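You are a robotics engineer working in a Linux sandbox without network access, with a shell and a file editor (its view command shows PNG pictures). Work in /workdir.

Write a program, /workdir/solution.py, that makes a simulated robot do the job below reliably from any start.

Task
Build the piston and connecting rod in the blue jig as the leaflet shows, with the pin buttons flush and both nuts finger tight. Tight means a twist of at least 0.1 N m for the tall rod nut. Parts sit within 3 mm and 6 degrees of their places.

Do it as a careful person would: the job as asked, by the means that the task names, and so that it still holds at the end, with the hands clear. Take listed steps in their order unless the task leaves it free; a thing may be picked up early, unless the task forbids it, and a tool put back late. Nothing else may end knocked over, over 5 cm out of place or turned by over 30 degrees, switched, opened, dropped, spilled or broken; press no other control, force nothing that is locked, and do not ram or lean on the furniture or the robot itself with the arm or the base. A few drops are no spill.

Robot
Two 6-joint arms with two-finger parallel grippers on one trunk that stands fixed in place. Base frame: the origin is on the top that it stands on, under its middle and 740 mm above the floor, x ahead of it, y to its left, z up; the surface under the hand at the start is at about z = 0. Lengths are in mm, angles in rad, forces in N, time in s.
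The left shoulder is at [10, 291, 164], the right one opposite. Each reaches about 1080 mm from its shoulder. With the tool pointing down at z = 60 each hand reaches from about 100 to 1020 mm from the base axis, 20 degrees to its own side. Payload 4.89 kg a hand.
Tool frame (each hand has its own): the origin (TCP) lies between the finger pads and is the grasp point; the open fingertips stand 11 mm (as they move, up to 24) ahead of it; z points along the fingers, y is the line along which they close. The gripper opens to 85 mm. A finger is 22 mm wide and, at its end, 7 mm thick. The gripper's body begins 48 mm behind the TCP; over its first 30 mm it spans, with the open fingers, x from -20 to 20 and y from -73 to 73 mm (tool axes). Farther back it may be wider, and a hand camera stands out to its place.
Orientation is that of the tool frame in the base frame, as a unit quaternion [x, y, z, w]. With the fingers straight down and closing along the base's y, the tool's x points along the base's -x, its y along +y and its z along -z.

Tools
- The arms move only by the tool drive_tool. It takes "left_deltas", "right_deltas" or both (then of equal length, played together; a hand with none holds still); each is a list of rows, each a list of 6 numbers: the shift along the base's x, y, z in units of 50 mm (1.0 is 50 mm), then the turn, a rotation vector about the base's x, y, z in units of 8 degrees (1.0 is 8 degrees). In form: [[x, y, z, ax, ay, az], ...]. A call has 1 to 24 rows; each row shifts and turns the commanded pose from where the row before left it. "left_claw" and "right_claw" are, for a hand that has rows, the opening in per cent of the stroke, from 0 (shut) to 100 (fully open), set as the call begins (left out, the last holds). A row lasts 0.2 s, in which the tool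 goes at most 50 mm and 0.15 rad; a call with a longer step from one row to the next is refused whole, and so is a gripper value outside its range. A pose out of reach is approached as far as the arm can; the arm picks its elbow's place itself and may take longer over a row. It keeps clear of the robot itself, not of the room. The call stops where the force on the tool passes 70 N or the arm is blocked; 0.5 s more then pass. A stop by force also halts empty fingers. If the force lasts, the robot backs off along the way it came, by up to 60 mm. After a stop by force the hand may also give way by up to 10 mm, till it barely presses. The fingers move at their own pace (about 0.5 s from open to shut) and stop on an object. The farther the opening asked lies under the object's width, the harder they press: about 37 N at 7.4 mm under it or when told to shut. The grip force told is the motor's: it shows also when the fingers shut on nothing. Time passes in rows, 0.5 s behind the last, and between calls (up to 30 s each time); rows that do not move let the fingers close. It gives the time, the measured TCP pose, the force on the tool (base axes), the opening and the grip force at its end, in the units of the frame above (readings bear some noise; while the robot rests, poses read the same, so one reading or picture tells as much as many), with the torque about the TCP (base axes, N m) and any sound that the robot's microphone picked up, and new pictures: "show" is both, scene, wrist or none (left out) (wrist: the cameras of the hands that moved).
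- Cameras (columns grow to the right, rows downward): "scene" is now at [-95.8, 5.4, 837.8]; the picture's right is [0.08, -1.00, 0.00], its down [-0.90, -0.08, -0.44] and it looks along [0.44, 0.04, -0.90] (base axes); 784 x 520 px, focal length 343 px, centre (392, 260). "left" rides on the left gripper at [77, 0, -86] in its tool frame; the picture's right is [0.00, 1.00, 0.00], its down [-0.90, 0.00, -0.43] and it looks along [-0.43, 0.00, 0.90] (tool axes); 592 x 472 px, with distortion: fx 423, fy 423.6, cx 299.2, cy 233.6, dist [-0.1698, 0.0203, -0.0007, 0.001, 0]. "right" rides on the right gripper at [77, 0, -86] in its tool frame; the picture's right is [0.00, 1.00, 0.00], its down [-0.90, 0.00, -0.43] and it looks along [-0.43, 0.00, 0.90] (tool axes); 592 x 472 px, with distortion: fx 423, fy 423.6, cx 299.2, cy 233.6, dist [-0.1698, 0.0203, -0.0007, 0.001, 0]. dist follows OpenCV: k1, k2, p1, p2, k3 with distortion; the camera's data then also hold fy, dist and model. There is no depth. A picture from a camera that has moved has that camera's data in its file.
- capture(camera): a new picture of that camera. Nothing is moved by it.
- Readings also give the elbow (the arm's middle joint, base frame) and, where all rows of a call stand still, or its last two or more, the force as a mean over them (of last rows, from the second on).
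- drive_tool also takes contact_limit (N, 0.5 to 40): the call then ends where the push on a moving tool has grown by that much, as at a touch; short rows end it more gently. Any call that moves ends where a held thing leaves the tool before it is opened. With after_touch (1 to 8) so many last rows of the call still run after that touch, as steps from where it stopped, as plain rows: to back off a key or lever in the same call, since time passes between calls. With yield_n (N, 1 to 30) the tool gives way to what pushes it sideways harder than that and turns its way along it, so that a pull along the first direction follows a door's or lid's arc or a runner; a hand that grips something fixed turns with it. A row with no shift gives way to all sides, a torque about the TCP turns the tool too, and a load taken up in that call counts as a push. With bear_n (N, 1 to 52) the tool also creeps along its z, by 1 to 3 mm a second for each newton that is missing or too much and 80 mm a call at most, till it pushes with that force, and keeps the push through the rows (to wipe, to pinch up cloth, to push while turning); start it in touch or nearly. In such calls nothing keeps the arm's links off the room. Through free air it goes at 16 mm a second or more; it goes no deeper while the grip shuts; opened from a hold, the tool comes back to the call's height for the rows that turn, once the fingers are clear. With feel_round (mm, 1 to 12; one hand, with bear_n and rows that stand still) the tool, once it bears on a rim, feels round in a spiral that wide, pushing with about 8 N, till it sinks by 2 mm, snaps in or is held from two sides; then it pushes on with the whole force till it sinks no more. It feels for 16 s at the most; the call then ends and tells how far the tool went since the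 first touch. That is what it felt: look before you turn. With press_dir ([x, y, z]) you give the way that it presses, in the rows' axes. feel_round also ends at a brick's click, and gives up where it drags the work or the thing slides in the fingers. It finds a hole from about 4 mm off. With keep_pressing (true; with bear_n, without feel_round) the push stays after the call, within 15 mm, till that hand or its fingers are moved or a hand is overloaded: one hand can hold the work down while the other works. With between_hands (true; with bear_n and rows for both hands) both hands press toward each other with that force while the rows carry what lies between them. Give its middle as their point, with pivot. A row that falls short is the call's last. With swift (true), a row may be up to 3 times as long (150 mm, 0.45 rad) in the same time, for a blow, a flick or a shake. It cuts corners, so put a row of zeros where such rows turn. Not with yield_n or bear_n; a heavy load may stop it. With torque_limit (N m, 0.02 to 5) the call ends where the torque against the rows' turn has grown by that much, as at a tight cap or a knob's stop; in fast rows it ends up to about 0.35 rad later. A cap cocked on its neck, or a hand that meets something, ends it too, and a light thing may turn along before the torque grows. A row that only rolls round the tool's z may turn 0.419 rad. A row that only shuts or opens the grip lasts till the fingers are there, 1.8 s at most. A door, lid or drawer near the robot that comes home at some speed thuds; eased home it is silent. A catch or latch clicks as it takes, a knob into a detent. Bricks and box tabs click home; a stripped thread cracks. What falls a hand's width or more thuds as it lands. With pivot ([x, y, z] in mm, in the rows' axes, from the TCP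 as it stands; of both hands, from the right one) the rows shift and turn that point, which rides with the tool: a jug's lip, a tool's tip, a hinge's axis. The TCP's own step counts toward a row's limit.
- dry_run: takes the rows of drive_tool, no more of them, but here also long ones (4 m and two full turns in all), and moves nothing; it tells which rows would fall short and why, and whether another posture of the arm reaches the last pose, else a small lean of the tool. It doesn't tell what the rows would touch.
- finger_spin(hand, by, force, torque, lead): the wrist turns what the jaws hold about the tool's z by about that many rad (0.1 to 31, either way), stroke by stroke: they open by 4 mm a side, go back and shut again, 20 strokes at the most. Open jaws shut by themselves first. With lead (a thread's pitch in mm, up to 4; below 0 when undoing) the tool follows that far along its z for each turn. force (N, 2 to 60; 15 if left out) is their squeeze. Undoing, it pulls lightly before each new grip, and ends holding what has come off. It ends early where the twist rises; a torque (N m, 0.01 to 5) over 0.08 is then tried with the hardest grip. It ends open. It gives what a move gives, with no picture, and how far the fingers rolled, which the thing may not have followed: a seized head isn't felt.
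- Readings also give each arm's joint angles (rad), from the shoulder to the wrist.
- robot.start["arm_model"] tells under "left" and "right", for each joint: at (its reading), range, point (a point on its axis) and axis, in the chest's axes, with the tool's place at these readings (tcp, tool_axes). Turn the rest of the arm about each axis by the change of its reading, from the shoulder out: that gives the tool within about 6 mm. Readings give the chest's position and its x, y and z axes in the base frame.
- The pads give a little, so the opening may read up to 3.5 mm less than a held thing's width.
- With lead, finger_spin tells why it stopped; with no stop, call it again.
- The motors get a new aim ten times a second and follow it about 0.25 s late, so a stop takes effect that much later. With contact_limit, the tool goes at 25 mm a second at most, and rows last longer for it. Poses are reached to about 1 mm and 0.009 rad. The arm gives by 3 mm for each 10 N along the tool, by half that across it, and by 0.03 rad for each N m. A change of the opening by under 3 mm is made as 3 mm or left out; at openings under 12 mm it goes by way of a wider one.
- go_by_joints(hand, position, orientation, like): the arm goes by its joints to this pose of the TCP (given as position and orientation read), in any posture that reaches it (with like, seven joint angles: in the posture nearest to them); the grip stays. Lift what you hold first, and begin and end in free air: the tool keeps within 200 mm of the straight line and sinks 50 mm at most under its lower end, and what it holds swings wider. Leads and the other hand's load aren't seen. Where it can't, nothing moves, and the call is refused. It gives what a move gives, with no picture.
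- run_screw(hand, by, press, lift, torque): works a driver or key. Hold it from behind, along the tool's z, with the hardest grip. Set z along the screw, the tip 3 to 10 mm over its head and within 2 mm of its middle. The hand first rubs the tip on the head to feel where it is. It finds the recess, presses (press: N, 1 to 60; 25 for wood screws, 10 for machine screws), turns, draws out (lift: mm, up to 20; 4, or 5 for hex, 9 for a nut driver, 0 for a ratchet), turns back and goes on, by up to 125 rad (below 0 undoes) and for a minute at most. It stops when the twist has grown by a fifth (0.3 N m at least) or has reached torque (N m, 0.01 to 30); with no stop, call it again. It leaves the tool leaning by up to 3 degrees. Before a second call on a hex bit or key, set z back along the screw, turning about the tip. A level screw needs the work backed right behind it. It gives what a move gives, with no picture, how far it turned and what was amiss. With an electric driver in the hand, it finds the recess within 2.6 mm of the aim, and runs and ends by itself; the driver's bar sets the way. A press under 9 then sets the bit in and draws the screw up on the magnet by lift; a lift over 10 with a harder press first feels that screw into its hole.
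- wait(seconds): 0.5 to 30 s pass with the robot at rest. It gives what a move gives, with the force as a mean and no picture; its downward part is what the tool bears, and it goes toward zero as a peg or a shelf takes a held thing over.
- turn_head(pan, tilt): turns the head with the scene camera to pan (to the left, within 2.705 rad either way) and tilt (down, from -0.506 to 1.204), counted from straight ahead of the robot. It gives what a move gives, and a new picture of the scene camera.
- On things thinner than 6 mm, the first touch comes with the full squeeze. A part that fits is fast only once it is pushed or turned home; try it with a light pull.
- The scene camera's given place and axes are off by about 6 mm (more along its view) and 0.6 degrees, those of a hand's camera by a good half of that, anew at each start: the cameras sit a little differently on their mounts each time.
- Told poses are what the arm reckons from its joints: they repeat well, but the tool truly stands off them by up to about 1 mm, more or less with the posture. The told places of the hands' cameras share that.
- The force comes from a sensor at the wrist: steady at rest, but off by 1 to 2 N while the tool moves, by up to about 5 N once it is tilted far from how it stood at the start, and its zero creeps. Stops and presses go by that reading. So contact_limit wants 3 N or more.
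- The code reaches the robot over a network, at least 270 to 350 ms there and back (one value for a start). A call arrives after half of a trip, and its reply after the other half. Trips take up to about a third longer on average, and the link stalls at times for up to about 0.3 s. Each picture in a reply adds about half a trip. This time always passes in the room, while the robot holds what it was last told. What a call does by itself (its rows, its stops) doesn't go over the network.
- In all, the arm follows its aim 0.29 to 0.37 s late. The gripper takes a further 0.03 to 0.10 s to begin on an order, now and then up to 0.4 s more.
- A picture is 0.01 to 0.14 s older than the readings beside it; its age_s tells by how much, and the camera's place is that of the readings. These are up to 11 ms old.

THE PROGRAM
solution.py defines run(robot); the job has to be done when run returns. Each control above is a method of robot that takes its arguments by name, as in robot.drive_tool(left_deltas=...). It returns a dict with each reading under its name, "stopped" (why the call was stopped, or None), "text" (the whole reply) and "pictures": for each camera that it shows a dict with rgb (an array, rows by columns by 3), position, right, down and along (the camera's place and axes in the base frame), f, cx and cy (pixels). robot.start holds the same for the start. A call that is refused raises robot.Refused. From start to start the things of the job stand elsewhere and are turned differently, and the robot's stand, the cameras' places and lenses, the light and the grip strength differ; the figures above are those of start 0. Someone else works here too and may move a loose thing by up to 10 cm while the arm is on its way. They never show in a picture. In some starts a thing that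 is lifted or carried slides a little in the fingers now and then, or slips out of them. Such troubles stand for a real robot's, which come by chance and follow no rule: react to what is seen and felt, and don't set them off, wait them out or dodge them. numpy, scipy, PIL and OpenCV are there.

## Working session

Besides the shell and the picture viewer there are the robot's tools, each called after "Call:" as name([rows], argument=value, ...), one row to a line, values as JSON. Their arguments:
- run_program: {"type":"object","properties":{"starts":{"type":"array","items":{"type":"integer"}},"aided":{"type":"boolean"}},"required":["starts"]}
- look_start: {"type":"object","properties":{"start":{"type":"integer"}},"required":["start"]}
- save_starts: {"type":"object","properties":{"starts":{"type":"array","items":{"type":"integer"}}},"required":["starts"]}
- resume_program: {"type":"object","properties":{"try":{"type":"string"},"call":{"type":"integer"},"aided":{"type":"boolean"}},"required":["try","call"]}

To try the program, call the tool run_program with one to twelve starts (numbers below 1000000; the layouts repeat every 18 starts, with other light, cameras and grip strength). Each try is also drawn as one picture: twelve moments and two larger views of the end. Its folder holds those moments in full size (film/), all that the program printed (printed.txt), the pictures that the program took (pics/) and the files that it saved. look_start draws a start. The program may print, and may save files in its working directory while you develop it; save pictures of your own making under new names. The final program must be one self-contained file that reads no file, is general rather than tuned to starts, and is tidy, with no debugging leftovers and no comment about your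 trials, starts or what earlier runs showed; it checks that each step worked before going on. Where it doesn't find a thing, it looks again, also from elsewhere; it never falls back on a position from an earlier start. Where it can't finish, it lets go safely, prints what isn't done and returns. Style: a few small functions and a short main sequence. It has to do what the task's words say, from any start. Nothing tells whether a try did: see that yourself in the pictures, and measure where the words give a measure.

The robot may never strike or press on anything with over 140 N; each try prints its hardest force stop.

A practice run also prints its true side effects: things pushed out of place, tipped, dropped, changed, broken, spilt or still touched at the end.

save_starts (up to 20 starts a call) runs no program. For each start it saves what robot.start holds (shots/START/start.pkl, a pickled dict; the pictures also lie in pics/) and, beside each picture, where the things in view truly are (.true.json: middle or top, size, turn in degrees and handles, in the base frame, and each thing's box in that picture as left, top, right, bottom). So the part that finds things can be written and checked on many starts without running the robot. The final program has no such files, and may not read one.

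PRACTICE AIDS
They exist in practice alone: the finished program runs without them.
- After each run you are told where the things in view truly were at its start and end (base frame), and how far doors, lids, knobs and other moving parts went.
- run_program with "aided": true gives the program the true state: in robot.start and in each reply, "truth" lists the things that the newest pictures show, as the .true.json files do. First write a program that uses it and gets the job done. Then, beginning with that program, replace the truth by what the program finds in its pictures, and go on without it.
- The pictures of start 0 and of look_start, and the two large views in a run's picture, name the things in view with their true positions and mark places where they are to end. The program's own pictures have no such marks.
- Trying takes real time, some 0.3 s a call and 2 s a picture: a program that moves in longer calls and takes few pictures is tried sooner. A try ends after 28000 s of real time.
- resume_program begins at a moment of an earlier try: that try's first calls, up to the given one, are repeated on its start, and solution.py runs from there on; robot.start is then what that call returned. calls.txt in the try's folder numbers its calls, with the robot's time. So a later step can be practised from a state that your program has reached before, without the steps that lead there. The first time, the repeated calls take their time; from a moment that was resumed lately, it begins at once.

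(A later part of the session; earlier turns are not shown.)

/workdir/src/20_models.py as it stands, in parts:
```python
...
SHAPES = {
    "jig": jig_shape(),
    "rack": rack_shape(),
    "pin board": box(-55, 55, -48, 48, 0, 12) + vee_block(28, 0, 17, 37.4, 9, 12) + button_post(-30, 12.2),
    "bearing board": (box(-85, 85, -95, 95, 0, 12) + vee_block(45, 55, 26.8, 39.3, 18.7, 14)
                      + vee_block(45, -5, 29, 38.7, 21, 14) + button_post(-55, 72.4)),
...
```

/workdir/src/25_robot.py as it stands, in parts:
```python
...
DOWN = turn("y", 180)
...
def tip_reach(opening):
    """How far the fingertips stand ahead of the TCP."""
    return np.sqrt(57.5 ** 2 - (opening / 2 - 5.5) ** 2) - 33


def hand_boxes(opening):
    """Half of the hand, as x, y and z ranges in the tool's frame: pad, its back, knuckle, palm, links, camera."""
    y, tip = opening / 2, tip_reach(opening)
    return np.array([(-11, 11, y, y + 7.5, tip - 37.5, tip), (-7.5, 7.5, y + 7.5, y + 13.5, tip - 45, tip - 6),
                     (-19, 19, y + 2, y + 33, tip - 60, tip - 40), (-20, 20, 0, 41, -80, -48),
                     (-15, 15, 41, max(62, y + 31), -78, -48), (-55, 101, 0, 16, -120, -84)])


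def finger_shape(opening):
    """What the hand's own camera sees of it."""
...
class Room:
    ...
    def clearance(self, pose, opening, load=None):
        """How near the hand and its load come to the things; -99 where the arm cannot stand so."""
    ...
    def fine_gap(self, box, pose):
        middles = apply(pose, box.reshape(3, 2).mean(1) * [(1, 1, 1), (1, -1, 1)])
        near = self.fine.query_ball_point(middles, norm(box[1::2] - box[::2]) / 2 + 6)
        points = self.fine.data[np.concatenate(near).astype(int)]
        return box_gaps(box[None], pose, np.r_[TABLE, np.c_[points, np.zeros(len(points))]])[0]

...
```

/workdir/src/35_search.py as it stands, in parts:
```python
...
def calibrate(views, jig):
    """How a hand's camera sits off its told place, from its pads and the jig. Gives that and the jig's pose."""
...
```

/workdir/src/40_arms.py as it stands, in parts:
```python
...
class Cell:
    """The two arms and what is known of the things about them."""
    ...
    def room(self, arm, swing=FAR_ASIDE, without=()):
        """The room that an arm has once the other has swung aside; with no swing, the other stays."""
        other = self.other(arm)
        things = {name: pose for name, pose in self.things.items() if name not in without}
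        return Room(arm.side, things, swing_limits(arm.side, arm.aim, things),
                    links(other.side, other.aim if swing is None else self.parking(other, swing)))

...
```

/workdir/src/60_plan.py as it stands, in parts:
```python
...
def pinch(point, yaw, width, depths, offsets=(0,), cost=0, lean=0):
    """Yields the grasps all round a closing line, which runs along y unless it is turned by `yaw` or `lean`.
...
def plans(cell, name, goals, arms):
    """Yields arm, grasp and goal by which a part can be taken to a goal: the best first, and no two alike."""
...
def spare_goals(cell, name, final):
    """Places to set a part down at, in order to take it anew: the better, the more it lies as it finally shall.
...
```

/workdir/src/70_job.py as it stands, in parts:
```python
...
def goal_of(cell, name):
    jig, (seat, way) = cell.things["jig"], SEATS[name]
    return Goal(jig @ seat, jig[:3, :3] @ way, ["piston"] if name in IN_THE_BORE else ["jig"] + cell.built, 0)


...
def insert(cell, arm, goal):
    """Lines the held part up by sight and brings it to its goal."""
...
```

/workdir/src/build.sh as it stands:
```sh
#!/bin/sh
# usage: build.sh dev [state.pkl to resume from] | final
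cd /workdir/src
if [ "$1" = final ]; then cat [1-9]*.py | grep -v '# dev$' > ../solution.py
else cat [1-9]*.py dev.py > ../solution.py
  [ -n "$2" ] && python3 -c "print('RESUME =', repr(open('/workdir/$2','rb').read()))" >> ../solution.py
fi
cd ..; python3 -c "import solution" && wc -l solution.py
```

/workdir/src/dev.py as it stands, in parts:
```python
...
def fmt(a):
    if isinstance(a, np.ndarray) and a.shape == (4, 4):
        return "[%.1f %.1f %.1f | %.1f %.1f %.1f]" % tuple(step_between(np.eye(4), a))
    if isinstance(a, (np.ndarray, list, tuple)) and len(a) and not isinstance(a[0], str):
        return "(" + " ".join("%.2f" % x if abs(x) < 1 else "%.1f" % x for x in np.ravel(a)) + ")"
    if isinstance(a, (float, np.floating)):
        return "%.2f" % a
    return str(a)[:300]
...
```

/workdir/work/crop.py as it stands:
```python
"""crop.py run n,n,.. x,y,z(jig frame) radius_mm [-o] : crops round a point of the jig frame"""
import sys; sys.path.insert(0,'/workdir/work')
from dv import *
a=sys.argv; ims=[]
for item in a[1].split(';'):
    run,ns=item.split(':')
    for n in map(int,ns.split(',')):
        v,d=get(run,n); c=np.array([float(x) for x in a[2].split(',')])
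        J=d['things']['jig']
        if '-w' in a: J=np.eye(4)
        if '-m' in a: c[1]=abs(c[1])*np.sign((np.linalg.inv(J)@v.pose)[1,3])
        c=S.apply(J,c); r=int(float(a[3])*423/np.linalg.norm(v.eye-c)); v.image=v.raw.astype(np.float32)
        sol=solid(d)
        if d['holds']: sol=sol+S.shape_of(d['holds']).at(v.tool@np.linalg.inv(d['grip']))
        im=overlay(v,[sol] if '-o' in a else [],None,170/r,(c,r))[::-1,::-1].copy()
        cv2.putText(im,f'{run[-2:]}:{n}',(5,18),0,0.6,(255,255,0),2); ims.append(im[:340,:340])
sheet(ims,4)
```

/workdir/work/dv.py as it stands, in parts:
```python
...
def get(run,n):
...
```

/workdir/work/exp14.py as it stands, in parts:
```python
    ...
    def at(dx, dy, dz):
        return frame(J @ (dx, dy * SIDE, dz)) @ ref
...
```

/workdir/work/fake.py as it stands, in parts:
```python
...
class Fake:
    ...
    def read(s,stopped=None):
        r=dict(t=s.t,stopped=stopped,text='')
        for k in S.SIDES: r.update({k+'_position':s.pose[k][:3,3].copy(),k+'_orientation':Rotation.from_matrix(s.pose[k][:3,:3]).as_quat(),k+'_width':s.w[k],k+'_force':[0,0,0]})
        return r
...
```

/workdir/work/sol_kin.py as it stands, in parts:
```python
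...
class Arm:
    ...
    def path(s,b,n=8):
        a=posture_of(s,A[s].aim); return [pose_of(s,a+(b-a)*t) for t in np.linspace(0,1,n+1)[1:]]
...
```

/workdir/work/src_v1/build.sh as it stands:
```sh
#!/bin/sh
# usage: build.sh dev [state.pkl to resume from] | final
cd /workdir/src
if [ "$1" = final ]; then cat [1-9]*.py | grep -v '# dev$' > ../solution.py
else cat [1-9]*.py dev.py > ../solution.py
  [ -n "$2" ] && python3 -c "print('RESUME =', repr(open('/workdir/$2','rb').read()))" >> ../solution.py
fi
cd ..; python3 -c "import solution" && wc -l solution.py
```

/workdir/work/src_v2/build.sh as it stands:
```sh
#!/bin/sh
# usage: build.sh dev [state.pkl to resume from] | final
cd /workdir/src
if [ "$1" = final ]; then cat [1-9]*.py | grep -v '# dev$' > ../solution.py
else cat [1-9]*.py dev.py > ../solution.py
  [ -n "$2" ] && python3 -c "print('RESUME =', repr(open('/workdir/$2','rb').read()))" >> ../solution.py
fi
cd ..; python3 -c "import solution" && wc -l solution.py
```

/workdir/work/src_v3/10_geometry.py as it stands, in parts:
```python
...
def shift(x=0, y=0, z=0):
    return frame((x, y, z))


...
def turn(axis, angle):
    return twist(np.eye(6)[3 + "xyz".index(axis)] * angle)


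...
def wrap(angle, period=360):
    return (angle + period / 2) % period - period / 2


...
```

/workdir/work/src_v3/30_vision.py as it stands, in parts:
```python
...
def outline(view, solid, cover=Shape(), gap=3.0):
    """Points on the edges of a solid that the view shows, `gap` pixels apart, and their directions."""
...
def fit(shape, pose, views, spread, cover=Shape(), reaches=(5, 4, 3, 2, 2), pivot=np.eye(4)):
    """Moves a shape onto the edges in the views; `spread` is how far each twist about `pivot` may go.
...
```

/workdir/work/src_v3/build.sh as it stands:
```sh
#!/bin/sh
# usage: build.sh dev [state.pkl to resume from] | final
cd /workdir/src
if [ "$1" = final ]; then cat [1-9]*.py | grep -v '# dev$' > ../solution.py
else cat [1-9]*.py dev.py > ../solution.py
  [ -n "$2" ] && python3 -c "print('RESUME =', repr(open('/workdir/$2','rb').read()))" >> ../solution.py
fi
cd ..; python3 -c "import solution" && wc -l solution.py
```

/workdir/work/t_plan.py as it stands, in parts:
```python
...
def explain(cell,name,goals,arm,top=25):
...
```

```bash
cd /workdir && grep -E "spin|nut height|SETBACK" runs/022_start19/log.txt | awk '$1>1000' | cut -c1-150 | awk '{k=$2} k!="spin" || NR<14 || /stopped/'; awk '$1>=1296 && $1<=1432' runs/022_start19/moves.txt | cut -c1-200 | awk 'NR<9 || NR>24'; echo; for s in 20 23; do grep -E "spin|nut height|SETBACK" runs/022_start$s/log.txt | tail -16| cut -c1-150; done
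```

```text
1044.9 nut height [0.4 -0.0 8.2 | 0.0 0.0 28.6] 0.80
1131.8 spin [0.1 -0.5 27.8 | -0.6 0.1 14.8] 9]; fingers rolled: 0.017; strokes: 2; stopped: the twist at the wrist rose to the torque asked for
1147.8 nut height [0.1 0.1 0.6 | -0.0 -0.0 15.2] 0.78
1300.0 nut height [0.1 0.2 9.1 | -0.1 0.0 31.7] 0.81
1395.3 spin [-0.5 -0.2 27.4 | -0.3 -0.1 7.0] 9]; fingers rolled: 1.047; strokes: 2
1412.0 spin [0.8 0.1 27.7 | -0.3 -0.0 6.0] 9]; fingers rolled: 1.047; strokes: 2
1429.6 spin [0.1 -0.3 27.7 | -0.0 -0.1 6.4] 9]; fingers rolled: 1.047; strokes: 2
1446.9 spin [-0.2 -0.3 27.3 | -0.0 -0.1 5.4] 9]; fingers rolled: 1.047; strokes: 2
1463.8 spin [-0.9 -0.3 27.6 | -0.0 -0.1 5.2] 9]; fingers rolled: 1.047; strokes: 2
1481.6 spin [0.0 -0.1 27.3 | -0.1 -0.0 5.2] 9]; fingers rolled: 1.047; strokes: 2
1498.9 spin [-0.3 -0.1 27.9 | -0.1 -0.0 4.8] 9]; fingers rolled: 1.047; strokes: 2
1515.8 spin [0.0 -0.0 27.6 | -0.2 -0.0 4.7] 9]; fingers rolled: 1.047; strokes: 2
1532.7 spin [-0.1 -0.0 27.3 | -0.2 0.1 4.4] 9]; fingers rolled: 1.047; strokes: 2
1604.5 nut height [-0.2 0.1 1.0 | -0.0 -0.1 -6.5] 0.72
1611.0 nut height [0.0 0.1 0.5 | -0.0 -0.0 47.7] 0.73
1833.0 nut height [-0.1 0.2 0.4 | -0.1 0.0 47.3] 0.78
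1839.3 nut height [-0.2 0.1 1.0 | -0.0 -0.1 -7.1] 0.72
2057.9 nut height [-0.1 0.1 0.8 | -0.1 -0.0 46.1] 0.76
2064.2 nut height [-0.1 0.0 0.8 | -0.1 -0.0 46.6] 0.79
2284.5 nut height [0.2 -0.3 0.9 | 0.1 -0.0 45.6] 0.74
2290.8 nut height [0.2 -0.3 0.8 | 0.1 -0.0 45.2] 0.73
2511.8 nut height [0.1 -0.1 0.2 | -0.0 -0.0 44.4] 0.74
2518.4 nut height [-0.1 -0.1 0.6 | -0.0 -0.0 43.5] 0.78
2738.9 nut height [0.1 -0.3 0.1 | 0.0 -0.0 44.2] 0.74
2744.8 nut height [-0.0 -0.3 0.6 | 0.0 -0.0 43.7] 0.74
2948.6 spin [0.7 -0.7 27.5 | -0.3 0.1 -18.6] 9]; fingers rolled: 0.716; strokes: 2; stopped: the twist at the wrist rose to the torque asked for
2968.0 nut height [-0.0 0.2 0.3 | -0.1 -0.0 42.9] 0.82
1297.0 left n1 [144.3 -26.2 250.6 | -46.4 -173.7 -0.0] miss (0.75 -0.26 -0.10 0.00 0.00 0.00) F (0.20 -0.80 0.00) w 24.5  
1300.0 left n10 [149.2 -28.8 246.9 | 46.4 -173.8 -0.5] miss (0.03 0.71 0.45 0.30 0.20 -0.12) F (1.2 -0.70 -0.40) w 24.5  
1305.1 left n1 [149.3 -28.8 246.9 | 46.2 -173.8 -0.5] miss (-0.10 0.75 0.45 0.30 0.20 -0.21) F (1.2 -0.70 -0.30) w 24.5  
1306.2 left n1 [149.3 -29.9 245.9 | -46.4 173.7 -0.5] miss (-0.10 -0.35 -0.55 -0.27 -0.31 -0.10) F (1.3 -0.70 0.00) w 24.5  
1307.4 left n1 [149.3 -29.9 246.7 | 47.0 -173.8 -0.4] miss (-0.10 -0.35 0.25 0.22 0.06 0.27) F (1.0 -0.70 -0.80) w 24.5  
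1309.0 left n1 [149.2 -29.9 246.7 | 46.8 -173.8 -0.2] miss (-0.15 -0.17 0.13 -0.00 -0.00 0.02) F (0.80 -0.60 -0.70) w 18.0  
1311.6 left n8 [149.1 -30.0 207.2 | 46.8 -173.8 -0.2] miss (-0.30 -0.45 0.32 0.11 0.03 0.15) F (0.40 -1.4 0.10) w 18.0 {'contact_limit': 9} 
1315.8 left n15 [150.0 -30.0 206.4 | 173.5 -46.9 -0.2] miss (0.60 -0.45 0.35 -0.19 0.17 -0.27) F (1.4 -1.9 3.6) w 12.8 {'torque_limit': 0.3} 
1385.3 left n15 [149.4 -29.2 206.2 | 46.4 -173.7 -0.0] miss (0.00 0.35 -0.68 -0.06 0.22 -0.10) F (0.60 -1.0 -0.10) w 17.2  
1389.3 left n15 [149.4 -29.6 205.9 | -173.7 46.6 -0.0] miss (0.00 -0.05 -0.15 0.11 -0.03 -0.02) F (0.30 -3.8 0.20) w 14.8 {'torque_limit': 0.3} 
1393.3 left n15 [149.3 -29.5 206.0 | 46.8 -173.7 -0.4] miss (-0.10 0.05 -0.88 0.19 0.17 0.12) F (0.60 -1.3 -0.60) w 16.8  
1395.3 left n5 [149.2 -29.4 205.7 | 46.6 -173.7 0.5] miss (-0.20 0.15 -0.35 -0.36 0.02 0.01) F (0.50 -1.3 0.00) w 16.8  
1412.0 left n3 [150.1 -29.6 206.1 | -46.2 173.7 -0.5] miss (0.70 -0.05 0.05 -0.27 -0.31 -0.21) F (0.20 -0.50 0.20) w 23.1  
1429.6 left n3 [148.3 -29.6 206.0 | -47.0 173.6 0.0] miss (-1.1 -0.05 -0.05 0.03 -0.11 0.27) F (-0.20 -2.1 -0.10) w 23.1  

 780.1 nut height [-0.1 0.1 8.1 | 0.0 -0.0 29.6] 0.86
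 869.1 spin [0.5 -1.0 27.5 | -0.1 0.1 12.1] 5]; fingers rolled: 0.14; strokes: 2; stopped: the twist at the wrist rose to the torque asked for
 885.6 nut height [-0.1 -0.1 0.1 | 0.0 -0.1 14.3] 0.79
 951.3 nut height [-0.1 0.0 8.1 | 0.0 -0.0 30.8] 0.78
1045.1 spin [0.1 -0.5 26.9 | 0.0 0.3 10.9] 5]; fingers rolled: 0.14; strokes: 2; stopped: the twist at the wrist rose to the torque asked for
1061.8 nut height [-0.1 0.2 0.3 | -0.0 -0.0 16.2] 0.78
 382.9 SETBACK the first button is not in its place
 886.1 nut height [-0.0 0.1 8.1 | -0.0 0.0 31.9] 0.83
 975.6 spin [-0.5 0.1 27.5 | 0.0 0.0 -165.7] 1]; fingers rolled: 0.14; strokes: 2; stopped: the twist at the wrist rose to the torque asked for
 992.2 nut height [0.0 -0.2 0.7 | 0.1 -0.0 15.4] 0.80
1051.4 nut height [-0.1 -0.0 8.2 | -0.0 0.0 32.1] 0.79
1139.0 spin [-0.4 -0.4 27.0 | 0.0 -0.2 -167.2] 1]; fingers rolled: 0.14; strokes: 2; stopped: the twist at the wrist rose to the torque asked for
1155.5 nut height [-0.2 0.1 0.9 | -0.0 -0.0 8.4] 0.74
```

```bash
cd /workdir && src/build.sh dev >/dev/null; cat > work/t_state.py <<'EOF'
import sys,pickle,time,numpy as np
args=sys.argv[1:]; sys.argv=sys.argv[:1]
sys.path.insert(0,'/workdir/work'); import t_plan; from t_plan import S,fake,explain
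def load(path):
    st=pickle.load(open(path,'rb')); cell=S.Cell(fake.Fake())
    cell.things,cell.last_seen,cell.kept,cell.built=st['things'],st['last_seen'],st['kept'],st['built']
    return cell
if __name__=='__main__':
    cell=load(args[0]); name=args[1]
    J=np.linalg.inv(cell.things['jig'])
    for n,p in cell.things.items(): print(n,S.fmt(J@p),end='; ')
    print()
    for goals in ([S.goal_of(cell,name)],S.spare_goals(cell,name,S.goal_of(cell,name))):
        p=next(S.plans(cell,name,goals,cell.arms),None); print('plan',p and (p[0].side,S.fmt(p[1].pose),p[1][1:],S.fmt(p[2].pose)))
        for arm in cell.arms: explain(cell,name,goals,arm,5)
EOF
OMP_NUM_THREADS=1 python3 work/t_state.py runs/022_start25/state02.pkl "second nut" 2>&1 | cut -c1-700
```

```text
leaflet [-349.9 -43.0 1.5 | 0.0 0.0 172.8]; jig [0.0 0.0 0.0 | 0.0 -0.0 0.0]; rack [-87.9 -155.3 0.2 | -0.0 -0.0 -158.9]; bearing board [-100.4 241.1 0.7 | -0.0 0.0 176.7]; pin board [50.9 -344.2 0.5 | -0.0 0.0 25.8]; second nut [-46.0 28.1 10.0 | -0.0 -0.0 -119.0]; piston [0.0 0.0 36.0 | 0.0 -0.0 0.0]; rod [-0.0 0.0 151.0 | 0.0 -0.0 0.0]; pin [0.0 0.0 62.9 | 0.0 -0.0 0.0]; first button [0.0 -26.5 62.9 | 0.0 -0.0 0.0]; second button [0.0 26.5 62.9 | -0.0 -0.0 180.0]; lower shell [-0.0 0.0 151.0 | 0.0 -0.0 0.0]; gauge [-0.0 0.0 151.0 | 0.0 -0.0 0.0]; upper shell [-0.0 0.0 151.0 | -0.0 180.0 0.0]; cap [-0.0 0.0 151.0 | 0.0 -0.0 0.0]; first nut [28.2 0.2 172.1 | 0.0 -0.1 -167.6]; 
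plan None
1320
c76 tot 137 w 15 29 tilt 30 [333.7 -56.2 37.7 | -161.6 42.0 43.3] src -1.6 dst 5.4 [np.float64(4.2), np.float64(14.0), np.float64(14.9)]
c86 tot 147 w 15 22 tilt 30 [333.7 -56.2 37.7 | -161.6 42.0 43.3] src -1.6 dst 5.4 [np.float64(6.2), np.float64(13.7), np.float64(14.5)]
c67 tot 128 w 15 29 tilt 30 [332.4 -55.5 35.1 | -161.6 42.0 43.3] src -2.3 dst 4.0 [np.float64(5.6), np.float64(12.7), np.float64(12.9)]
c77 tot 138 w 15 22 tilt 30 [332.4 -55.5 35.1 | -161.6 42.0 43.3] src -2.4 dst 4.0 [np.float64(4.7), np.float64(12.4), np.float64(12.6)]
c74 tot 135 w 15 29 tilt 30 [331.1 -54.7 40.9 | -161.6 42.0 43.3] src -2.7 dst 6.1 [np.float64(4.3), np.float64(11.3), np.float64(11.7)]
1320
c76 tot 137 w 15 29 tilt 30 [333.7 -56.2 37.7 | -161.6 42.0 43.3] src -1.6 dst 5.4 [np.float64(4.2), np.float64(14.0), np.float64(14.9)]
c86 tot 147 w 15 22 tilt 30 [333.7 -56.2 37.7 | -161.6 42.0 43.3] src -1.6 dst 5.4 [np.float64(6.2), np.float64(13.7), np.float64(14.5)]
c18 tot 79 w 13 27 tilt 30 [326.1 -61.3 35.7 | -140.0 79.5 37.5] src -2.1 dst 3.3 [np.float64(2.3), np.float64(18.3), np.float64(18.8)]
c153 tot 215 w 14 28 tilt 30 [328.3 -57.7 39.7 | -150.7 66.6 41.6] src -2.1 dst 4.7 [np.float64(4.7), np.float64(14.7), np.float64(15.8)]
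c67 tot 128 w 15 29 tilt 30 [332.4 -55.5 35.1 | -161.6 42.0 43.3] src -2.3 dst 4.0 [np.float64(5.6), np.float64(12.7), np.float64(12.9)]
plan None
1728
c153 tot 324 w 14 28 tilt 45 [331.4 -61.2 35.2 | -55.5 -124.8 -20.4] src -1.5 dst -0.4 [np.float64(8.0), np.float64(23.0), np.float64(24.5)]
c76 tot 217 w 15 29 tilt 30 [333.7 -56.2 37.7 | -161.6 42.0 43.3] src -1.6 dst 1.0 [np.float64(4.2), np.float64(14.0), np.float64(14.9)]
c86 tot 227 w 15 22 tilt 30 [333.7 -56.2 37.7 | -161.6 42.0 43.3] src -1.6 dst 1.0 [np.float64(6.2), np.float64(13.7), np.float64(14.5)]
c153 tot 324 w 14 28 tilt 45 [330.6 -61.9 35.2 | -54.1 -126.4 -25.0] src -1.8 dst -0.4 [np.float64(8.0), np.float64(22.2), np.float64(24.4)]
c163 tot 334 w 14 21 tilt 45 [331.4 -61.2 35.2 | -55.5 -124.8 -20.4] src -1.8 dst -0.4 [np.float64(8.0), np.float64(22.4), np.float64(24.0)]
1728
c153 tot 324 w 14 28 tilt 45 [331.4 -61.2 35.2 | -55.5 -124.8 -20.4] src -1.5 dst -0.4 [np.float64(8.0), np.float64(23.0), np.float64(24.5)]
c153 tot 324 w 14 28 tilt 45 [331.4 -61.2 35.2 | -139.9 62.2 59.2] src -1.5 dst -0.4 [np.float64(8.0), np.float64(15.3), np.float64(24.5)]
c76 tot 217 w 15 29 tilt 30 [333.7 -56.2 37.7 | -161.6 42.0 43.3] src -1.6 dst 1.0 [np.float64(4.2), np.float64(14.0), np.float64(14.9)]
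c86 tot 227 w 15 22 tilt 30 [333.7 -56.2 37.7 | -161.6 42.0 43.3] src -1.6 dst 1.0 [np.float64(6.2), np.float64(13.7), np.float64(14.5)]
c153 tot 324 w 14 28 tilt 45 [330.6 -61.9 35.2 | -138.4 59.2 56.1] src -1.8 dst -0.4 [np.float64(8.0), np.float64(14.3), np.float64(24.4)]
```

```bash
cd /workdir && cat > work/t_rich.py <<'EOF'
import sys,numpy as np
a=sys.argv[1:]; sys.argv=sys.argv[:1]
sys.path.insert(0,'/workdir/work'); import t_state; from t_state import S
from itertools import product
cell=t_state.load('runs/022_start25/state02.pkl'); name='second nut'
part=cell.things[name]; arm=cell.arms[1]; r0,r1=cell.room(arm),cell.room(arm,without=[name])
rows=[]
J=cell.things['jig']
for yaw in range(0,180,10):
    w=13.1/np.cos(np.radians(0))*np.cos(np.radians(30-abs(S.wrap(yaw,60))))/np.cos(np.radians(30))
    for g in S.pinch((0,0,11.5),yaw,w,(7.5,4,1),(0,-7,7,-9,9)):
        if g.opening>w+8: continue
        tool=part@g.pose
        tilt=np.degrees(np.arccos(-tool[2,2]))
        if tilt>47: continue
        for op in (w+4,w+7):
            c=min(r0.clearance(tool,op),r1.clearance(tool,w))
            if c>-0.5:
                tip=np.linalg.inv(g.pose)@[0,0,11.5,1]
                rows.append((round(c,1),yaw,round(w,1),round(op-w),round(tilt),round(tip[0]),round(S.tip_reach(w)-tip[2],1), round(min(r0.clearance(tool@S.shift(z=-d),op) for d in (15,40)),1)))
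for r in sorted(set(rows),reverse=True)[:30]: print(r)
EOF
OMP_NUM_THREADS=1 python3 work/t_rich.py 2>&1 | sed 's/np.float64//g'
```

```text
((0.2), 80, (14.9), 7, 30, -7, (1.0), (8.0))
((0.2), 80, (14.9), 4, 30, -7, (1.0), (8.0))
((0.0), 70, (14.2), 7, 30, -9, (1.0), (8.0))
((0.0), 70, (14.2), 4, 30, -9, (1.0), (8.0))
```

```bash
cd /workdir && cat > work/t_rich.py <<'EOF'
import sys,numpy as np
a=sys.argv[1:]; sys.argv=sys.argv[:1]
sys.path.insert(0,'/workdir/work'); import t_state; from t_state import S
from itertools import product
np.set_printoptions(precision=1,suppress=True,linewidth=200)
cell=t_state.load('runs/022_start25/state02.pkl'); name='second nut'
part=cell.things[name]; arm=cell.arms[1]; r1=cell.room(arm,without=[name])
J=cell.things['jig']; c=J@S.shift(-46,28.1,10)
rows=[]
for yaw,sw,off,d,lean,z in product(range(0,90,5),(15,30,45,55),(0,4,7,9),(7,4,1),(0,-8,8,-15,15),(11.5,13)):
    w=13.5
    tool=c@S.shift(z=z)@S.turn('z',yaw+90)@S.turn('x',lean)@S.DOWN@S.turn('y',-sw)@S.shift(-off,0,d-S.tip_reach(w))
    boxes=S.hand_boxes(w+3)
    g=np.array([r1.fine_gap(b,tool) for b in boxes[:3]])
    rows.append((round(g.min(),1),yaw,sw,off,d,lean,z,g,(np.linalg.inv(J)@tool)[:3,3]))
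rows.sort(key=lambda r:-r[0])
for r in rows[:12]: print(r)
for lean0 in (0,):
  for r in [r for r in rows if r[5]==0][:12]: print(r)
EOF
OMP_NUM_THREADS=1 python3 work/t_rich.py 2>&1 | sed 's/np.float64//g; s/array//g'; python3 work/crop.py 2>&1 | head -3; grep -n "closely second nut" -B3 runs/022_start25/log.txt | head -5
```

```text
((-2.5), 35, 15, 9, 7, -8, 11.5, ([-2.5, -0.1, -2.4]), ([-50.6,  30. ,  40.5]))
((-2.5), 35, 15, 9, 7, -8, 13, ([-2.5,  0.1, -2.3]), ([-50.6,  30. ,  42. ]))
((-2.5), 35, 15, 9, 4, -8, 11.5, ([-2.5, -0.1, -2.5]), ([-50.5,  29.1,  43.4]))
((-2.5), 35, 15, 9, 4, -8, 13, ([-2.5,  0.1, -2.5]), ([-50.5,  29.1,  44.9]))
((-2.8), 35, 15, 9, 1, -8, 13, ([-2.5,  0.1, -2.8]), ([-50.4,  28.2,  47.8]))
((-2.9), 35, 15, 9, 1, -8, 11.5, ([-2.5, -0.1, -2.9]), ([-50.4,  28.2,  46.3]))
((-2.9), 40, 15, 7, 7, -15, 13, ([-2.3, -0.3, -2.9]), ([-51.1,  26.7,  41.1]))
((-2.9), 40, 15, 9, 7, -15, 13, ([-1.3,  1.3, -2.9]), ([-52.5,  28.1,  41.6]))
((-3.1), 45, 15, 9, 7, -15, 13, ([-0.9,  2.4, -3.1]), ([-52.5,  27.5,  41.6]))
((-3.2), 30, 15, 9, 7, -8, 11.5, ([-2.6, -0.8, -3.2]), ([-50.4,  30.4,  40.5]))
((-3.2), 35, 15, 7, 7, -8, 13, ([-3.1, -0.9, -3.2]), ([-49.4,  28.4,  41.5]))
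((-3.2), 40, 15, 7, 7, -15, 11.5, ([-2.2, -0.7, -3.2]), ([-51.1,  26.7,  39.6]))
((-4.2), 30, 15, 9, 7, 0, 13, ([-3.6, -0.2, -4.2]), ([-48.1,  31.7,  42.2]))
((-4.6), 30, 15, 9, 7, 0, 11.5, ([-3.6, -0.6, -4.6]), ([-48.1,  31.7,  40.7]))
((-4.6), 30, 15, 9, 4, 0, 11.5, ([-3.6, -0.6, -4.6]), ([-47.7,  31. ,  43.6]))
((-4.8), 30, 15, 7, 7, 0, 13, ([-3.7, -1.7, -4.8]), ([-47.1,  30. ,  41.7]))
((-4.8), 30, 15, 9, 4, 0, 13, ([-3.6, -0.2, -4.8]), ([-47.7,  31. ,  45.1]))
((-4.9), 30, 15, 9, 1, 0, 13, ([-3.6, -0.2, -4.9]), ([-47.3,  30.4,  48. ]))
((-5.0), 30, 15, 7, 7, 0, 11.5, ([-3.7, -2. , -5. ]), ([-47.1,  30. ,  40.2]))
((-5.0), 30, 15, 9, 1, 0, 11.5, ([-3.6, -0.6, -5. ]), ([-47.3,  30.4,  46.5]))
((-5.1), 25, 15, 9, 7, 0, 11.5, ([-3.6, -1.6, -5.1]), ([-47.8,  31.9,  40.7]))
((-5.2), 25, 15, 9, 7, 0, 13, ([-3.6, -1.2, -5.2]), ([-47.8,  31.9,  42.2]))
((-5.4), 30, 15, 7, 4, 0, 11.5, ([-3.7, -2. , -5.4]), ([-46.7,  29.4,  43.1]))
((-5.4), 30, 15, 7, 4, 0, 13, ([-3.7, -1.7, -5.4]), ([-46.7,  29.4,  44.6]))
Traceback (most recent call last):
  File "/workdir/work/crop.py", line 5, in <module>
    for item in a[1].split(';'):
190-1004.7 locate second nut [316.9 -47.2 10.0 | -0.0 -0.0 70.8] 0.66
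191-1010.4 pic 59 right
192-1017.4 pic 60 right
193:1017.4 closely second nut [317.9 -46.9 10.0 | -0.0 0.0 -127.6] 0.77
--
```

```bash
cd /workdir && cat > work/t_rich.py <<'EOF'
import sys,numpy as np
a=sys.argv[1:]; sys.argv=sys.argv[:1]
sys.path.insert(0,'/workdir/work'); import t_state; from t_state import S
from itertools import product
np.set_printoptions(precision=1,suppress=True,linewidth=200)
cell=t_state.load('runs/022_start25/state02.pkl'); name='second nut'
part=cell.things[name]; arm=cell.arms[1]; r1=cell.room(arm,without=[name])
J=cell.things['jig']; c=J@S.shift(-46,28.1,10)
rows=[]
for ang,t,off,d,lean,z in product(range(90,181,5),(0,15,30,45,55),(0,4,7,9),(7,4,1),(0,-8,8,-15,15),(11.5,)):
    w=13.5
    tool=c@S.shift(z=z)@S.turn('z',ang)@S.turn('x',lean)@S.turn('y',t)@S.shift(off,0,S.tip_reach(w)-d)@S.DOWN
    boxes=S.hand_boxes(w+3)
    g=np.array([r1.fine_gap(b,tool) for b in boxes[:3]])
    rows.append((round(g.min(),1),ang,t,off,d,lean,z,g,(np.linalg.inv(J)@tool)[:3,3]))
rows.sort(key=lambda r:-r[0])
for r in rows[:8]: print(r)
for r in [r for r in rows if r[5]==0][:10]: print(r)
for r in [r for r in rows if r[5]==0 and r[2]<=30 and r[3]<=7][:6]: print(r)
EOF
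OMP_NUM_THREADS=1 python3 work/t_rich.py 2>&1 | sed 's/np.float64//g; s/array//g'; python3 work/crop.py "022_start25:59,60" 318,-47,20 70 -o
```

```text
((1.8), 140, 15, 9, 1, -8, 11.5, ([ 1.8,  7.3, 45.9]), ([-59.1,  35.4,  41.7]))
((1.8), 140, 15, 9, 1, -15, 11.5, ([ 1.8,  6.9, 40.3]), ([-60.7,  33.6,  41.2]))
((1.6), 140, 15, 9, 1, 0, 11.5, ([1.6, 7.5, 4.9]), ([-57.3,  37.6,  41.9]))
((1.3), 145, 15, 9, 1, 0, 11.5, ([1.3, 7.3, 3.9]), ([-58.1,  36.6,  41.9]))
((1.2), 145, 15, 9, 1, -15, 11.5, ([ 1.2,  7.7, 40.3]), ([-61.1,  32.3,  41.2]))
((1.1), 145, 15, 9, 1, -8, 11.5, ([1.1, 7.6, 5.5]), ([-59.7,  34.3,  41.7]))
((0.9), 140, 0, 9, 4, -15, 11.5, ([1.9, 5.5, 0.9]), ([-56.3,  29.8,  41.3]))
((0.8), 135, 0, 9, 4, -15, 11.5, ([0.8, 4.4, 1.1]), ([-56.1,  30.7,  41.3]))
((1.6), 140, 15, 9, 1, 0, 11.5, ([1.6, 7.5, 4.9]), ([-57.3,  37.6,  41.9]))
((1.3), 145, 15, 9, 1, 0, 11.5, ([1.3, 7.3, 3.9]), ([-58.1,  36.6,  41.9]))
((0.7), 135, 15, 9, 1, 0, 11.5, ([0.7, 6.4, 5.8]), ([-56.4,  38.5,  41.9]))
((0.3), 150, 15, 9, 1, 0, 11.5, ([0.3, 6.4, 2.9]), ([-58.8,  35.5,  41.9]))
((0.1), 130, 30, 9, 1, 0, 11.5, ([ 0.1,  6.2, 41.3]), ([-58.6,  43.1,  37.3]))
((0.1), 140, 15, 7, 1, 0, 11.5, ([0.1, 5.8, 2.9]), ([-55.8,  36.4,  42.4]))
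((0.1), 140, 30, 7, 1, 0, 11.5, ([ 0.1,  5.7, 42.3]), ([-59.6,  39.5,  38.3]))
((-0.3), 130, 15, 9, 1, 0, 11.5, ([-0.3,  5.3,  6.8]), ([-55.5,  39.4,  41.9]))
((-0.3), 145, 30, 7, 1, 0, 11.5, ([-0.3,  5.2, 42.3]), ([-60.6,  38.3,  38.3]))
((-0.5), 135, 30, 7, 1, 0, 11.5, ([-0.5,  5.8, 42.3]), ([-58.6,  40.7,  38.3]))
((0.1), 140, 15, 7, 1, 0, 11.5, ([0.1, 5.8, 2.9]), ([-55.8,  36.4,  42.4]))
((0.1), 140, 30, 7, 1, 0, 11.5, ([ 0.1,  5.7, 42.3]), ([-59.6,  39.5,  38.3]))
((-0.3), 145, 30, 7, 1, 0, 11.5, ([-0.3,  5.2, 42.3]), ([-60.6,  38.3,  38.3]))
((-0.5), 135, 30, 7, 1, 0, 11.5, ([-0.5,  5.8, 42.3]), ([-58.6,  40.7,  38.3]))
((-0.6), 140, 15, 7, 4, 0, 11.5, ([-0.6,  5.3,  2.2]), ([-55.2,  35.9,  39.5]))
((-0.7), 145, 15, 7, 1, 0, 11.5, ([-0.7,  5.8,  1.9]), ([-56.5,  35.5,  42.4]))
```

View /workdir/work/m.png

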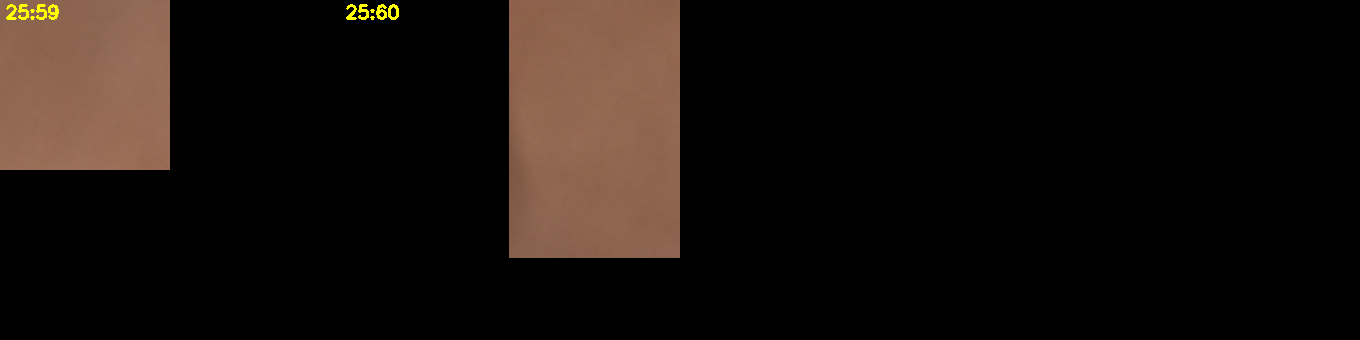

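```bash
cd /workdir && cat work/crop.py | head -20; python3 work/dv.py 022_start25 59,60 -n -c 2; python3 - <<'EOF'
import sys; sys.path.insert(0,'work')
import pickle,numpy as np, solution as S
for i in range(18):
    th=pickle.load(open(f'work/things{i}.pkl','rb')); J=np.linalg.inv(th['jig'])
    print(i,[(n[:5],np.round((J@th[n])[:3,3]).astype(int).tolist(),int(np.degrees(np.arccos(np.clip(th[n][2,2],-1,1))))) for n in ('first nut','second nut','cap','piston')])
EOF
```

```text
"""crop.py run n,n,.. x,y,z(jig frame) radius_mm [-o] : crops round a point of the jig frame"""
import sys; sys.path.insert(0,'/workdir/work')
from dv import *
a=sys.argv; ims=[]
for item in a[1].split(';'):
    run,ns=item.split(':')
    for n in map(int,ns.split(',')):
        v,d=get(run,n); c=np.array([float(x) for x in a[2].split(',')])
        J=d['things']['jig']
        if '-w' in a: J=np.eye(4)
        if '-m' in a: c[1]=abs(c[1])*np.sign((np.linalg.inv(J)@v.pose)[1,3])
        c=S.apply(J,c); r=int(float(a[3])*423/np.linalg.norm(v.eye-c)); v.image=v.raw.astype(np.float32)
        sol=solid(d)
        if d['holds']: sol=sol+S.shape_of(d['holds']).at(v.tool@np.linalg.inv(d['grip']))
        im=overlay(v,[sol] if '-o' in a else [],None,170/r,(c,r))[::-1,::-1].copy()
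        cv2.putText(im,f'{run[-2:]}:{n}',(5,18),0,0.6,(255,255,0),2); ims.append(im[:340,:340])
sheet(ims,4)
0 [('first', [-17, -350, 1], 0), ('secon', [171, -262, 0], 0), ('cap', [-92, -254, -1], 0), ('pisto', [186, 77, 0], 0)]
1 [('first', [122, 33, 0], 0), ('secon', [-74, 16, 9], 98), ('cap', [134, 221, 12], 0), ('pisto', [108, -117, 0], 0)]
2 [('first', [82, 196, 12], 0), ('secon', [-132, 10, 0], 0), ('cap', [2, 117, -1], 0), ('pisto', [126, -97, 0], 0)]
3 [('first', [-88, -324, -1], 1), ('secon', [145, -341, -1], 0), ('cap', [147, -88, -1], 0), ('pisto', [-131, -49, 0], 0)]
4 [('first', [-72, -129, 0], 0), ('secon', [31, -53, 10], 0), ('cap', [-47, -53, 10], 0), ('pisto', [111, -46, 0], 0)]
5 [('first', [-109, -267, 0], 0), ('secon', [-58, -80, 0], 0), ('cap', [185, -360, 10], 89), ('pisto', [-118, 212, 0], 0)]
6 [('first', [156, -266, 1], 0), ('secon', [137, -67, 0], 0), ('cap', [-78, -247, 1], 0), ('pisto', [-119, -151, 1], 0)]
7 [('first', [46, -28, 10], 0), ('secon', [-108, -13, 0], 0), ('cap', [62, -116, 5], 10), ('pisto', [134, -6, -1], 0)]
8 [('first', [157, -198, 1], 0), ('secon', [-76, -170, 13], 1), ('cap', [-78, -83, 0], 0), ('pisto', [186, 74, 0], 0)]
9 [('first', [-24, -109, -1], 0), ('secon', [-61, -301, 0], 0), ('cap', [180, -396, 0], 1), ('pisto', [131, -57, 0], 0)]
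10 [('first', [-74, -188, 0], 0), ('secon', [9, -373, 0], 0), ('cap', [17, -91, 0], 0), ('pisto', [-144, 149, 0], 0)]
11 [('first', [8, -71, -1], 0), ('secon', [-39, -56, 10], 0), ('cap', [97, 24, 5], 8), ('pisto', [-141, -88, 0], 0)]
12 [('first', [105, 24, 0], 0), ('secon', [-76, 5, 9], 98), ('cap', [90, -387, -1], 0), ('pisto', [236, 284, 2], 0)]
13 [('first', [-89, 74, 0], 0), ('secon', [25, 73, 0], 0), ('cap', [-14, -367, -1], 0), ('pisto', [136, 97, 0], 0)]
14 [('first', [145, -222, 0], 0), ('secon', [-81, -309, 11], 0), ('cap', [8, -371, 9], 89), ('pisto', [164, -72, 0], 0)]
15 [('first', [-23, -45, 11], 0), ('secon', [82, -43, 9], 98), ('cap', [-183, 255, 1], 1), ('pisto', [-123, -261, 0], 0)]
16 [('first', [-62, -32, 11], 0), ('secon', [44, -343, 0], 0), ('cap', [-103, -292, 0], 0), ('pisto', [204, 3, 0], 0)]
17 [('first', [40, -149, 11], 0), ('secon', [8, -343, 1], 0), ('cap', [203, -298, 0], 0), ('pisto', [163, 4, -1], 0)]
```

View /workdir/work/m.png

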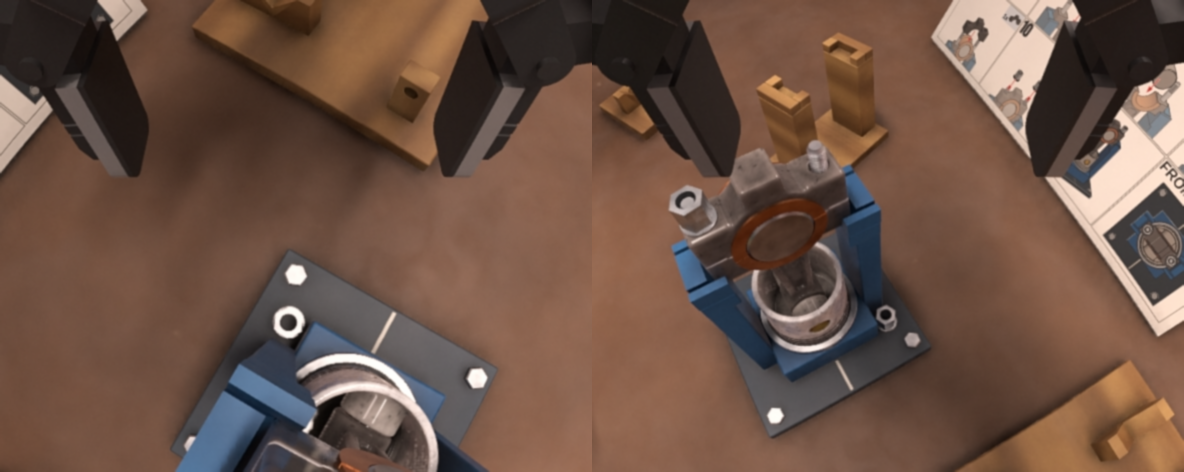

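```bash
cd /workdir && cp -r src work/src_v4 && cat > work/t_cal.py <<'EOF'
import sys,re,numpy as np
sys.path.insert(0,'/workdir/work'); from dv import *
np.set_printoptions(precision=2,suppress=True,linewidth=200)
for run in sys.argv[1:]:
    lines=open(f'/workdir/runs/{run}/log.txt').read().split('\n'); last=0; jig=None
    pics=[]
    for l in lines:
        w=l.split()
        if len(w)>2 and w[1]=='pic': pics.append(int(w[2]))
        if len(w)>2 and w[1]=='set':
            vs=[get(run,n) for n in pics[-4:]]; jig=vs[0][1]['things']['jig']; views=[v for v,d in vs]
            out=[]
            for start in (jig,S.shift(z=-jig[2,3])@jig):
                mount,seen=S.calibrate(views,start)
                out.append('%s mount %s q %.2f'%(S.fmt(seen)[:20],S.fmt(mount),S.fit(S.SHAPES['jig'],seen,views,[0.01]*6,reaches=(2,))[1]))
                if abs(jig[2,3])<0.1: break
            print(run[-7:],w[3],'z0 %.1f'%jig[2,3],' || '.join(out),flush=True)
EOF
OMP_NUM_THREADS=1 python3 work/t_cal.py 022_start4 022_start19 022_start20 022_start23 022_start25 022_start30 019_start1 019_start12 019_start15 020_start26 017_start0 017_start10; grep -n "confirm first button" runs/022_start30/log.txt | head -4;  grep -B2 "confirm first button" runs/022_start30/log.txt | grep pic | head -4
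```

```text
_start4 left z0 9.2 [271.8 -68.9 4.5 | - mount [0.1 -2.9 9.9 | 0.2 0.0 -0.0] q 0.43 || [271.9 -68.9 -1.0 |  mount [0.1 -3.0 9.9 | 0.1 0.0 0.0] q 0.72
_start4 right z0 0.0 [272.4 -70.0 -0.4 |  mount [-1.4 4.4 3.3 | 0.1 0.0 -0.3] q 0.75
start19 left z0 0.0 [177.8 -29.5 -0.8 |  mount [4.1 3.9 4.7 | 0.1 0.0 -0.1] q 0.77
start19 right z0 0.0 [177.7 -30.6 -0.3 |  mount [-1.0 0.7 4.9 | 0.3 -0.2 0.0] q 0.77
start20 right z0 -5.4 [178.6 70.5 -0.0 | - mount [-0.4 -1.8 -4.0 | 0.1 0.2 0.3] q 0.79 || [178.6 70.5 0.0 | -0 mount [-0.4 -1.8 -4.0 | 0.1 0.2 0.3] q 0.78
start20 left z0 0.0 [176.7 70.3 -0.7 | - mount [-3.3 0.9 2.4 | -0.1 0.0 0.3] q 0.79
start23 left z0 4.2 [172.0 -20.2 -0.7 |  mount [1.5 -0.9 5.5 | 0.1 -0.4 0.1] q 0.70 || [172.0 -20.2 0.1 | 0 mount [1.2 -0.4 4.4 | 0.1 -0.3 -0.0] q 0.70
start23 right z0 0.0 [170.8 -20.2 -0.8 |  mount [-1.0 3.3 -8.7 | 0.4 0.2 -0.2] q 0.78
start25 left z0 0.0 [271.8 -19.1 -1.1 |  mount [0.4 -2.2 -3.6 | -0.2 0.1 0.0] q 0.73
start25 right z0 0.0 [271.2 -21.0 -1.0 |  mount [-0.8 2.8 0.9 | 0.1 0.1 -0.0] q 0.79
start30 left z0 0.0 [221.1 -70.3 -1.2 |  mount [-1.7 0.2 -1.4 | 0.2 0.2 -0.0] q 0.74
start30 right z0 0.0 [222.2 -69.7 -0.5 |  mount [-1.8 1.8 -1.7 | 0.2 0.0 0.0] q 0.76
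_start1 right z0 0.0 [178.9 -29.3 -0.4 |  mount [-2.8 -1.8 -2.6 | 0.4 -0.0 0.0] q 0.76
_start1 left z0 0.0 [176.1 -28.8 -0.6 |  mount [-1.0 -1.1 5.8 | 0.3 -0.0 0.5] q 0.79
_start1 left z0 3.6 [175.9 -29.1 -0.7 |  mount [-1.1 -1.1 5.8 | 0.2 0.0 0.5] q 0.80 || [175.9 -29.1 -0.8 |  mount [-1.1 -1.1 5.8 | 0.2 0.0 0.5] q 0.80
_start1 right z0 0.0 [179.0 -29.2 -0.4 |  mount [-2.8 -1.8 -2.6 | 0.3 -0.0 -0.0] q 0.75
_start1 right z0 0.0 [178.9 -29.3 -0.1 |  mount [-2.7 -1.8 -2.6 | 0.3 -0.0 0.0] q 0.75
_start1 left z0 0.0 [176.1 -28.9 -0.7 |  mount [-1.1 -1.1 5.8 | 0.2 0.0 0.5] q 0.79
_start1 left z0 4.3 [176.2 -28.9 -0.4 |  mount [-1.0 -1.1 5.8 | 0.3 -0.0 0.5] q 0.79 || [176.2 -28.9 1.5 | - mount [-1.3 0.1 3.3 | 0.2 0.1 0.4] q 0.79
_start1 right z0 0.0 [178.9 -29.2 -0.6 |  mount [-2.7 -1.8 -2.5 | 0.3 -0.1 0.0] q 0.75
_start1 right z0 0.0 [178.9 -29.1 -0.4 |  mount [-2.8 -1.8 -2.6 | 0.3 -0.0 -0.0] q 0.77
_start1 left z0 0.0 [176.1 -29.0 -0.5 |  mount [-1.1 -1.1 5.8 | 0.2 0.0 0.5] q 0.79
_start1 left z0 4.8 [176.1 -29.0 -0.8 |  mount [-1.2 -1.1 5.8 | 0.2 0.0 0.4] q 0.81 || [176.1 -29.0 -0.9 |  mount [-1.1 -1.1 5.8 | 0.2 0.0 0.5] q 0.81
_start1 right z0 0.0 [178.9 -29.2 -0.3 |  mount [-2.8 -1.8 -2.6 | 0.3 -0.0 -0.0] q 0.76
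_start1 right z0 0.0 [179.0 -29.2 -0.4 |  mount [-2.7 -1.8 -2.6 | 0.3 -0.1 0.0] q 0.76
_start1 left z0 0.0 [176.1 -28.9 -0.9 |  mount [-1.1 -1.1 5.8 | 0.2 0.0 0.5] q 0.80
_start1 left z0 4.3 [175.9 -28.9 -0.7 |  mount [-1.1 -1.1 5.8 | 0.2 0.0 0.5] q 0.80 || [175.9 -28.9 -0.7 |  mount [-1.1 -1.1 5.8 | 0.2 0.0 0.5] q 0.80
_start1 right z0 0.0 [178.9 -29.1 -0.4 |  mount [-2.8 -1.8 -2.5 | 0.3 -0.0 0.0] q 0.76
_start1 right z0 0.0 [179.0 -29.2 -0.5 |  mount [-2.6 -1.8 -2.6 | 0.3 -0.1 0.0] q 0.75
_start1 left z0 0.0 [176.1 -28.8 -0.9 |  mount [-1.0 -1.1 5.8 | 0.3 -0.0 0.5] q 0.78
_start1 left z0 5.1 [176.0 -29.0 -0.8 |  mount [-1.0 -1.1 5.8 | 0.2 0.0 0.5] q 0.80 || [176.0 -28.9 -0.8 |  mount [-1.2 -1.1 5.7 | 0.2 0.0 0.4] q 0.80
_start1 right z0 0.0 [179.0 -29.2 -0.3 |  mount [-2.8 -1.9 -2.5 | 0.3 -0.0 0.0] q 0.77
_start1 right z0 0.0 [179.0 -29.2 -0.4 |  mount [-2.8 -1.8 -2.6 | 0.3 -0.0 -0.0] q 0.75
_start1 left z0 0.0 [176.1 -28.8 -0.9 |  mount [-1.1 -1.1 5.8 | 0.2 0.0 0.5] q 0.80
_start1 left z0 4.0 [176.0 -28.9 -0.8 |  mount [-1.1 -1.1 5.8 | 0.2 0.0 0.5] q 0.79 || [176.0 -28.9 0.4 | - mount [-1.2 -0.4 4.2 | 0.2 0.1 0.4] q 0.80
_start1 right z0 0.0 [179.0 -29.2 -0.2 |  mount [-2.8 -1.8 -2.6 | 0.3 -0.0 -0.0] q 0.76
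start12 left z0 0.0 [222.7 -68.6 -0.5 |  mount [-0.6 0.5 1.4 | 0.0 -0.0 0.4] q 0.76
start12 right z0 0.0 [222.8 -71.3 -0.2 |  mount [0.2 -0.2 -2.4 | 0.5 0.0 -0.0] q 0.76
start15 left z0 0.0 [274.4 -21.9 -1.1 |  mount [-0.4 1.7 1.0 | 0.1 -0.2 -0.1] q 0.73
start15 right z0 0.0 [271.5 -19.8 0.1 | 0 mount [-0.1 0.4 -1.1 | -0.1 0.2 0.2] q 0.76
start26 left z0 0.0 [220.4 31.3 -1.3 | - mount [-2.1 -1.8 2.5 | 0.3 -0.1 0.1] q 0.78
start26 right z0 0.0 [222.9 30.0 -0.2 | - mount [-1.5 0.6 -6.9 | 0.6 0.2 0.0] q 0.78
_start0 left z0 5.3 [271.9 -20.6 -0.5 |  mount [-2.1 -1.9 4.2 | 0.1 0.2 -0.1] q 0.81 || [271.9 -20.6 -0.4 |  mount [-1.5 -2.3 3.6 | 0.0 0.1 -0.1] q 0.82
_start0 right z0 0.0 [271.5 -18.4 -0.2 |  mount [-2.5 3.4 -6.6 | 0.1 0.3 -0.3] q 0.77
start10 left z0 -2.2 [272.3 -19.1 -1.5 |  mount [-2.9 -2.0 -3.1 | -0.3 -0.1 0.2] q 0.72 || [272.3 -18.5 -1.9 |  mount [-0.8 -1.0 -2.4 | -0.1 -0.4 -0.2] q 0.53
start10 right z0 0.0 [271.9 -21.1 0.0 | 0 mount [1.4 0.3 0.5 | -0.1 0.0 0.0] q 0.80
75: 332.3 confirm first button [-0.1 -0.0 0.0 | -0.0 -0.0 -0.2] 0.72
96: 442.6 confirm first button [0.0 0.0 0.0 | -0.0 -0.0 -0.0] 0.00
112: 501.2 confirm first button [0.0 -0.0 0.0 | -0.0 -0.0 0.0] 0.00
122: 542.1 confirm first button [-0.0 0.0 0.0 | -0.0 0.0 -0.0] 0.00
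 332.3 pic 27 left
 442.6 pic 34 right
 501.2 pic 40 right
 542.1 pic 44 right
```

```bash
cd /workdir && python3 work/dv.py 022_start30 34,40 -c 2 -r 60 -s 4 -z 60; python3 - <<'EOF'
import sys; sys.path.insert(0,'work')
from dv import *
v,d=get('022_start30',40)
P=d['things']['first button']; print(S.fmt(P),S.fmt(v.tool),v.opening,[t for t in d['truth'] if t['name']=='pin button'])
print(len(S.outline(v,S.SHAPES['button'].at(P))[0]))
v.blind=S.finger_shape(v.opening).at(v.tool).triangles;print(len(S.outline(v,S.SHAPES['button'].at(P))[0]))
v.blind=np.zeros((0,3,3));print(len(S.outline(v,S.SHAPES['button'].at(P))[0]))
EOF
```

```text
[216.0 89.9 0.4 | 89.0 -1.7 2.7] [212.8 91.4 76.2 | 178.9 1.0 4.3] 21.1 [{'name': 'pin button', 'centre': [216.0, 90.0, 9.0], 'size': [14.0, 14.0, 17.0], 'yaw': 55.0, 'tilt': 180, 'foot_top_z': [0.0, 17.0]}]
84
84
84
```

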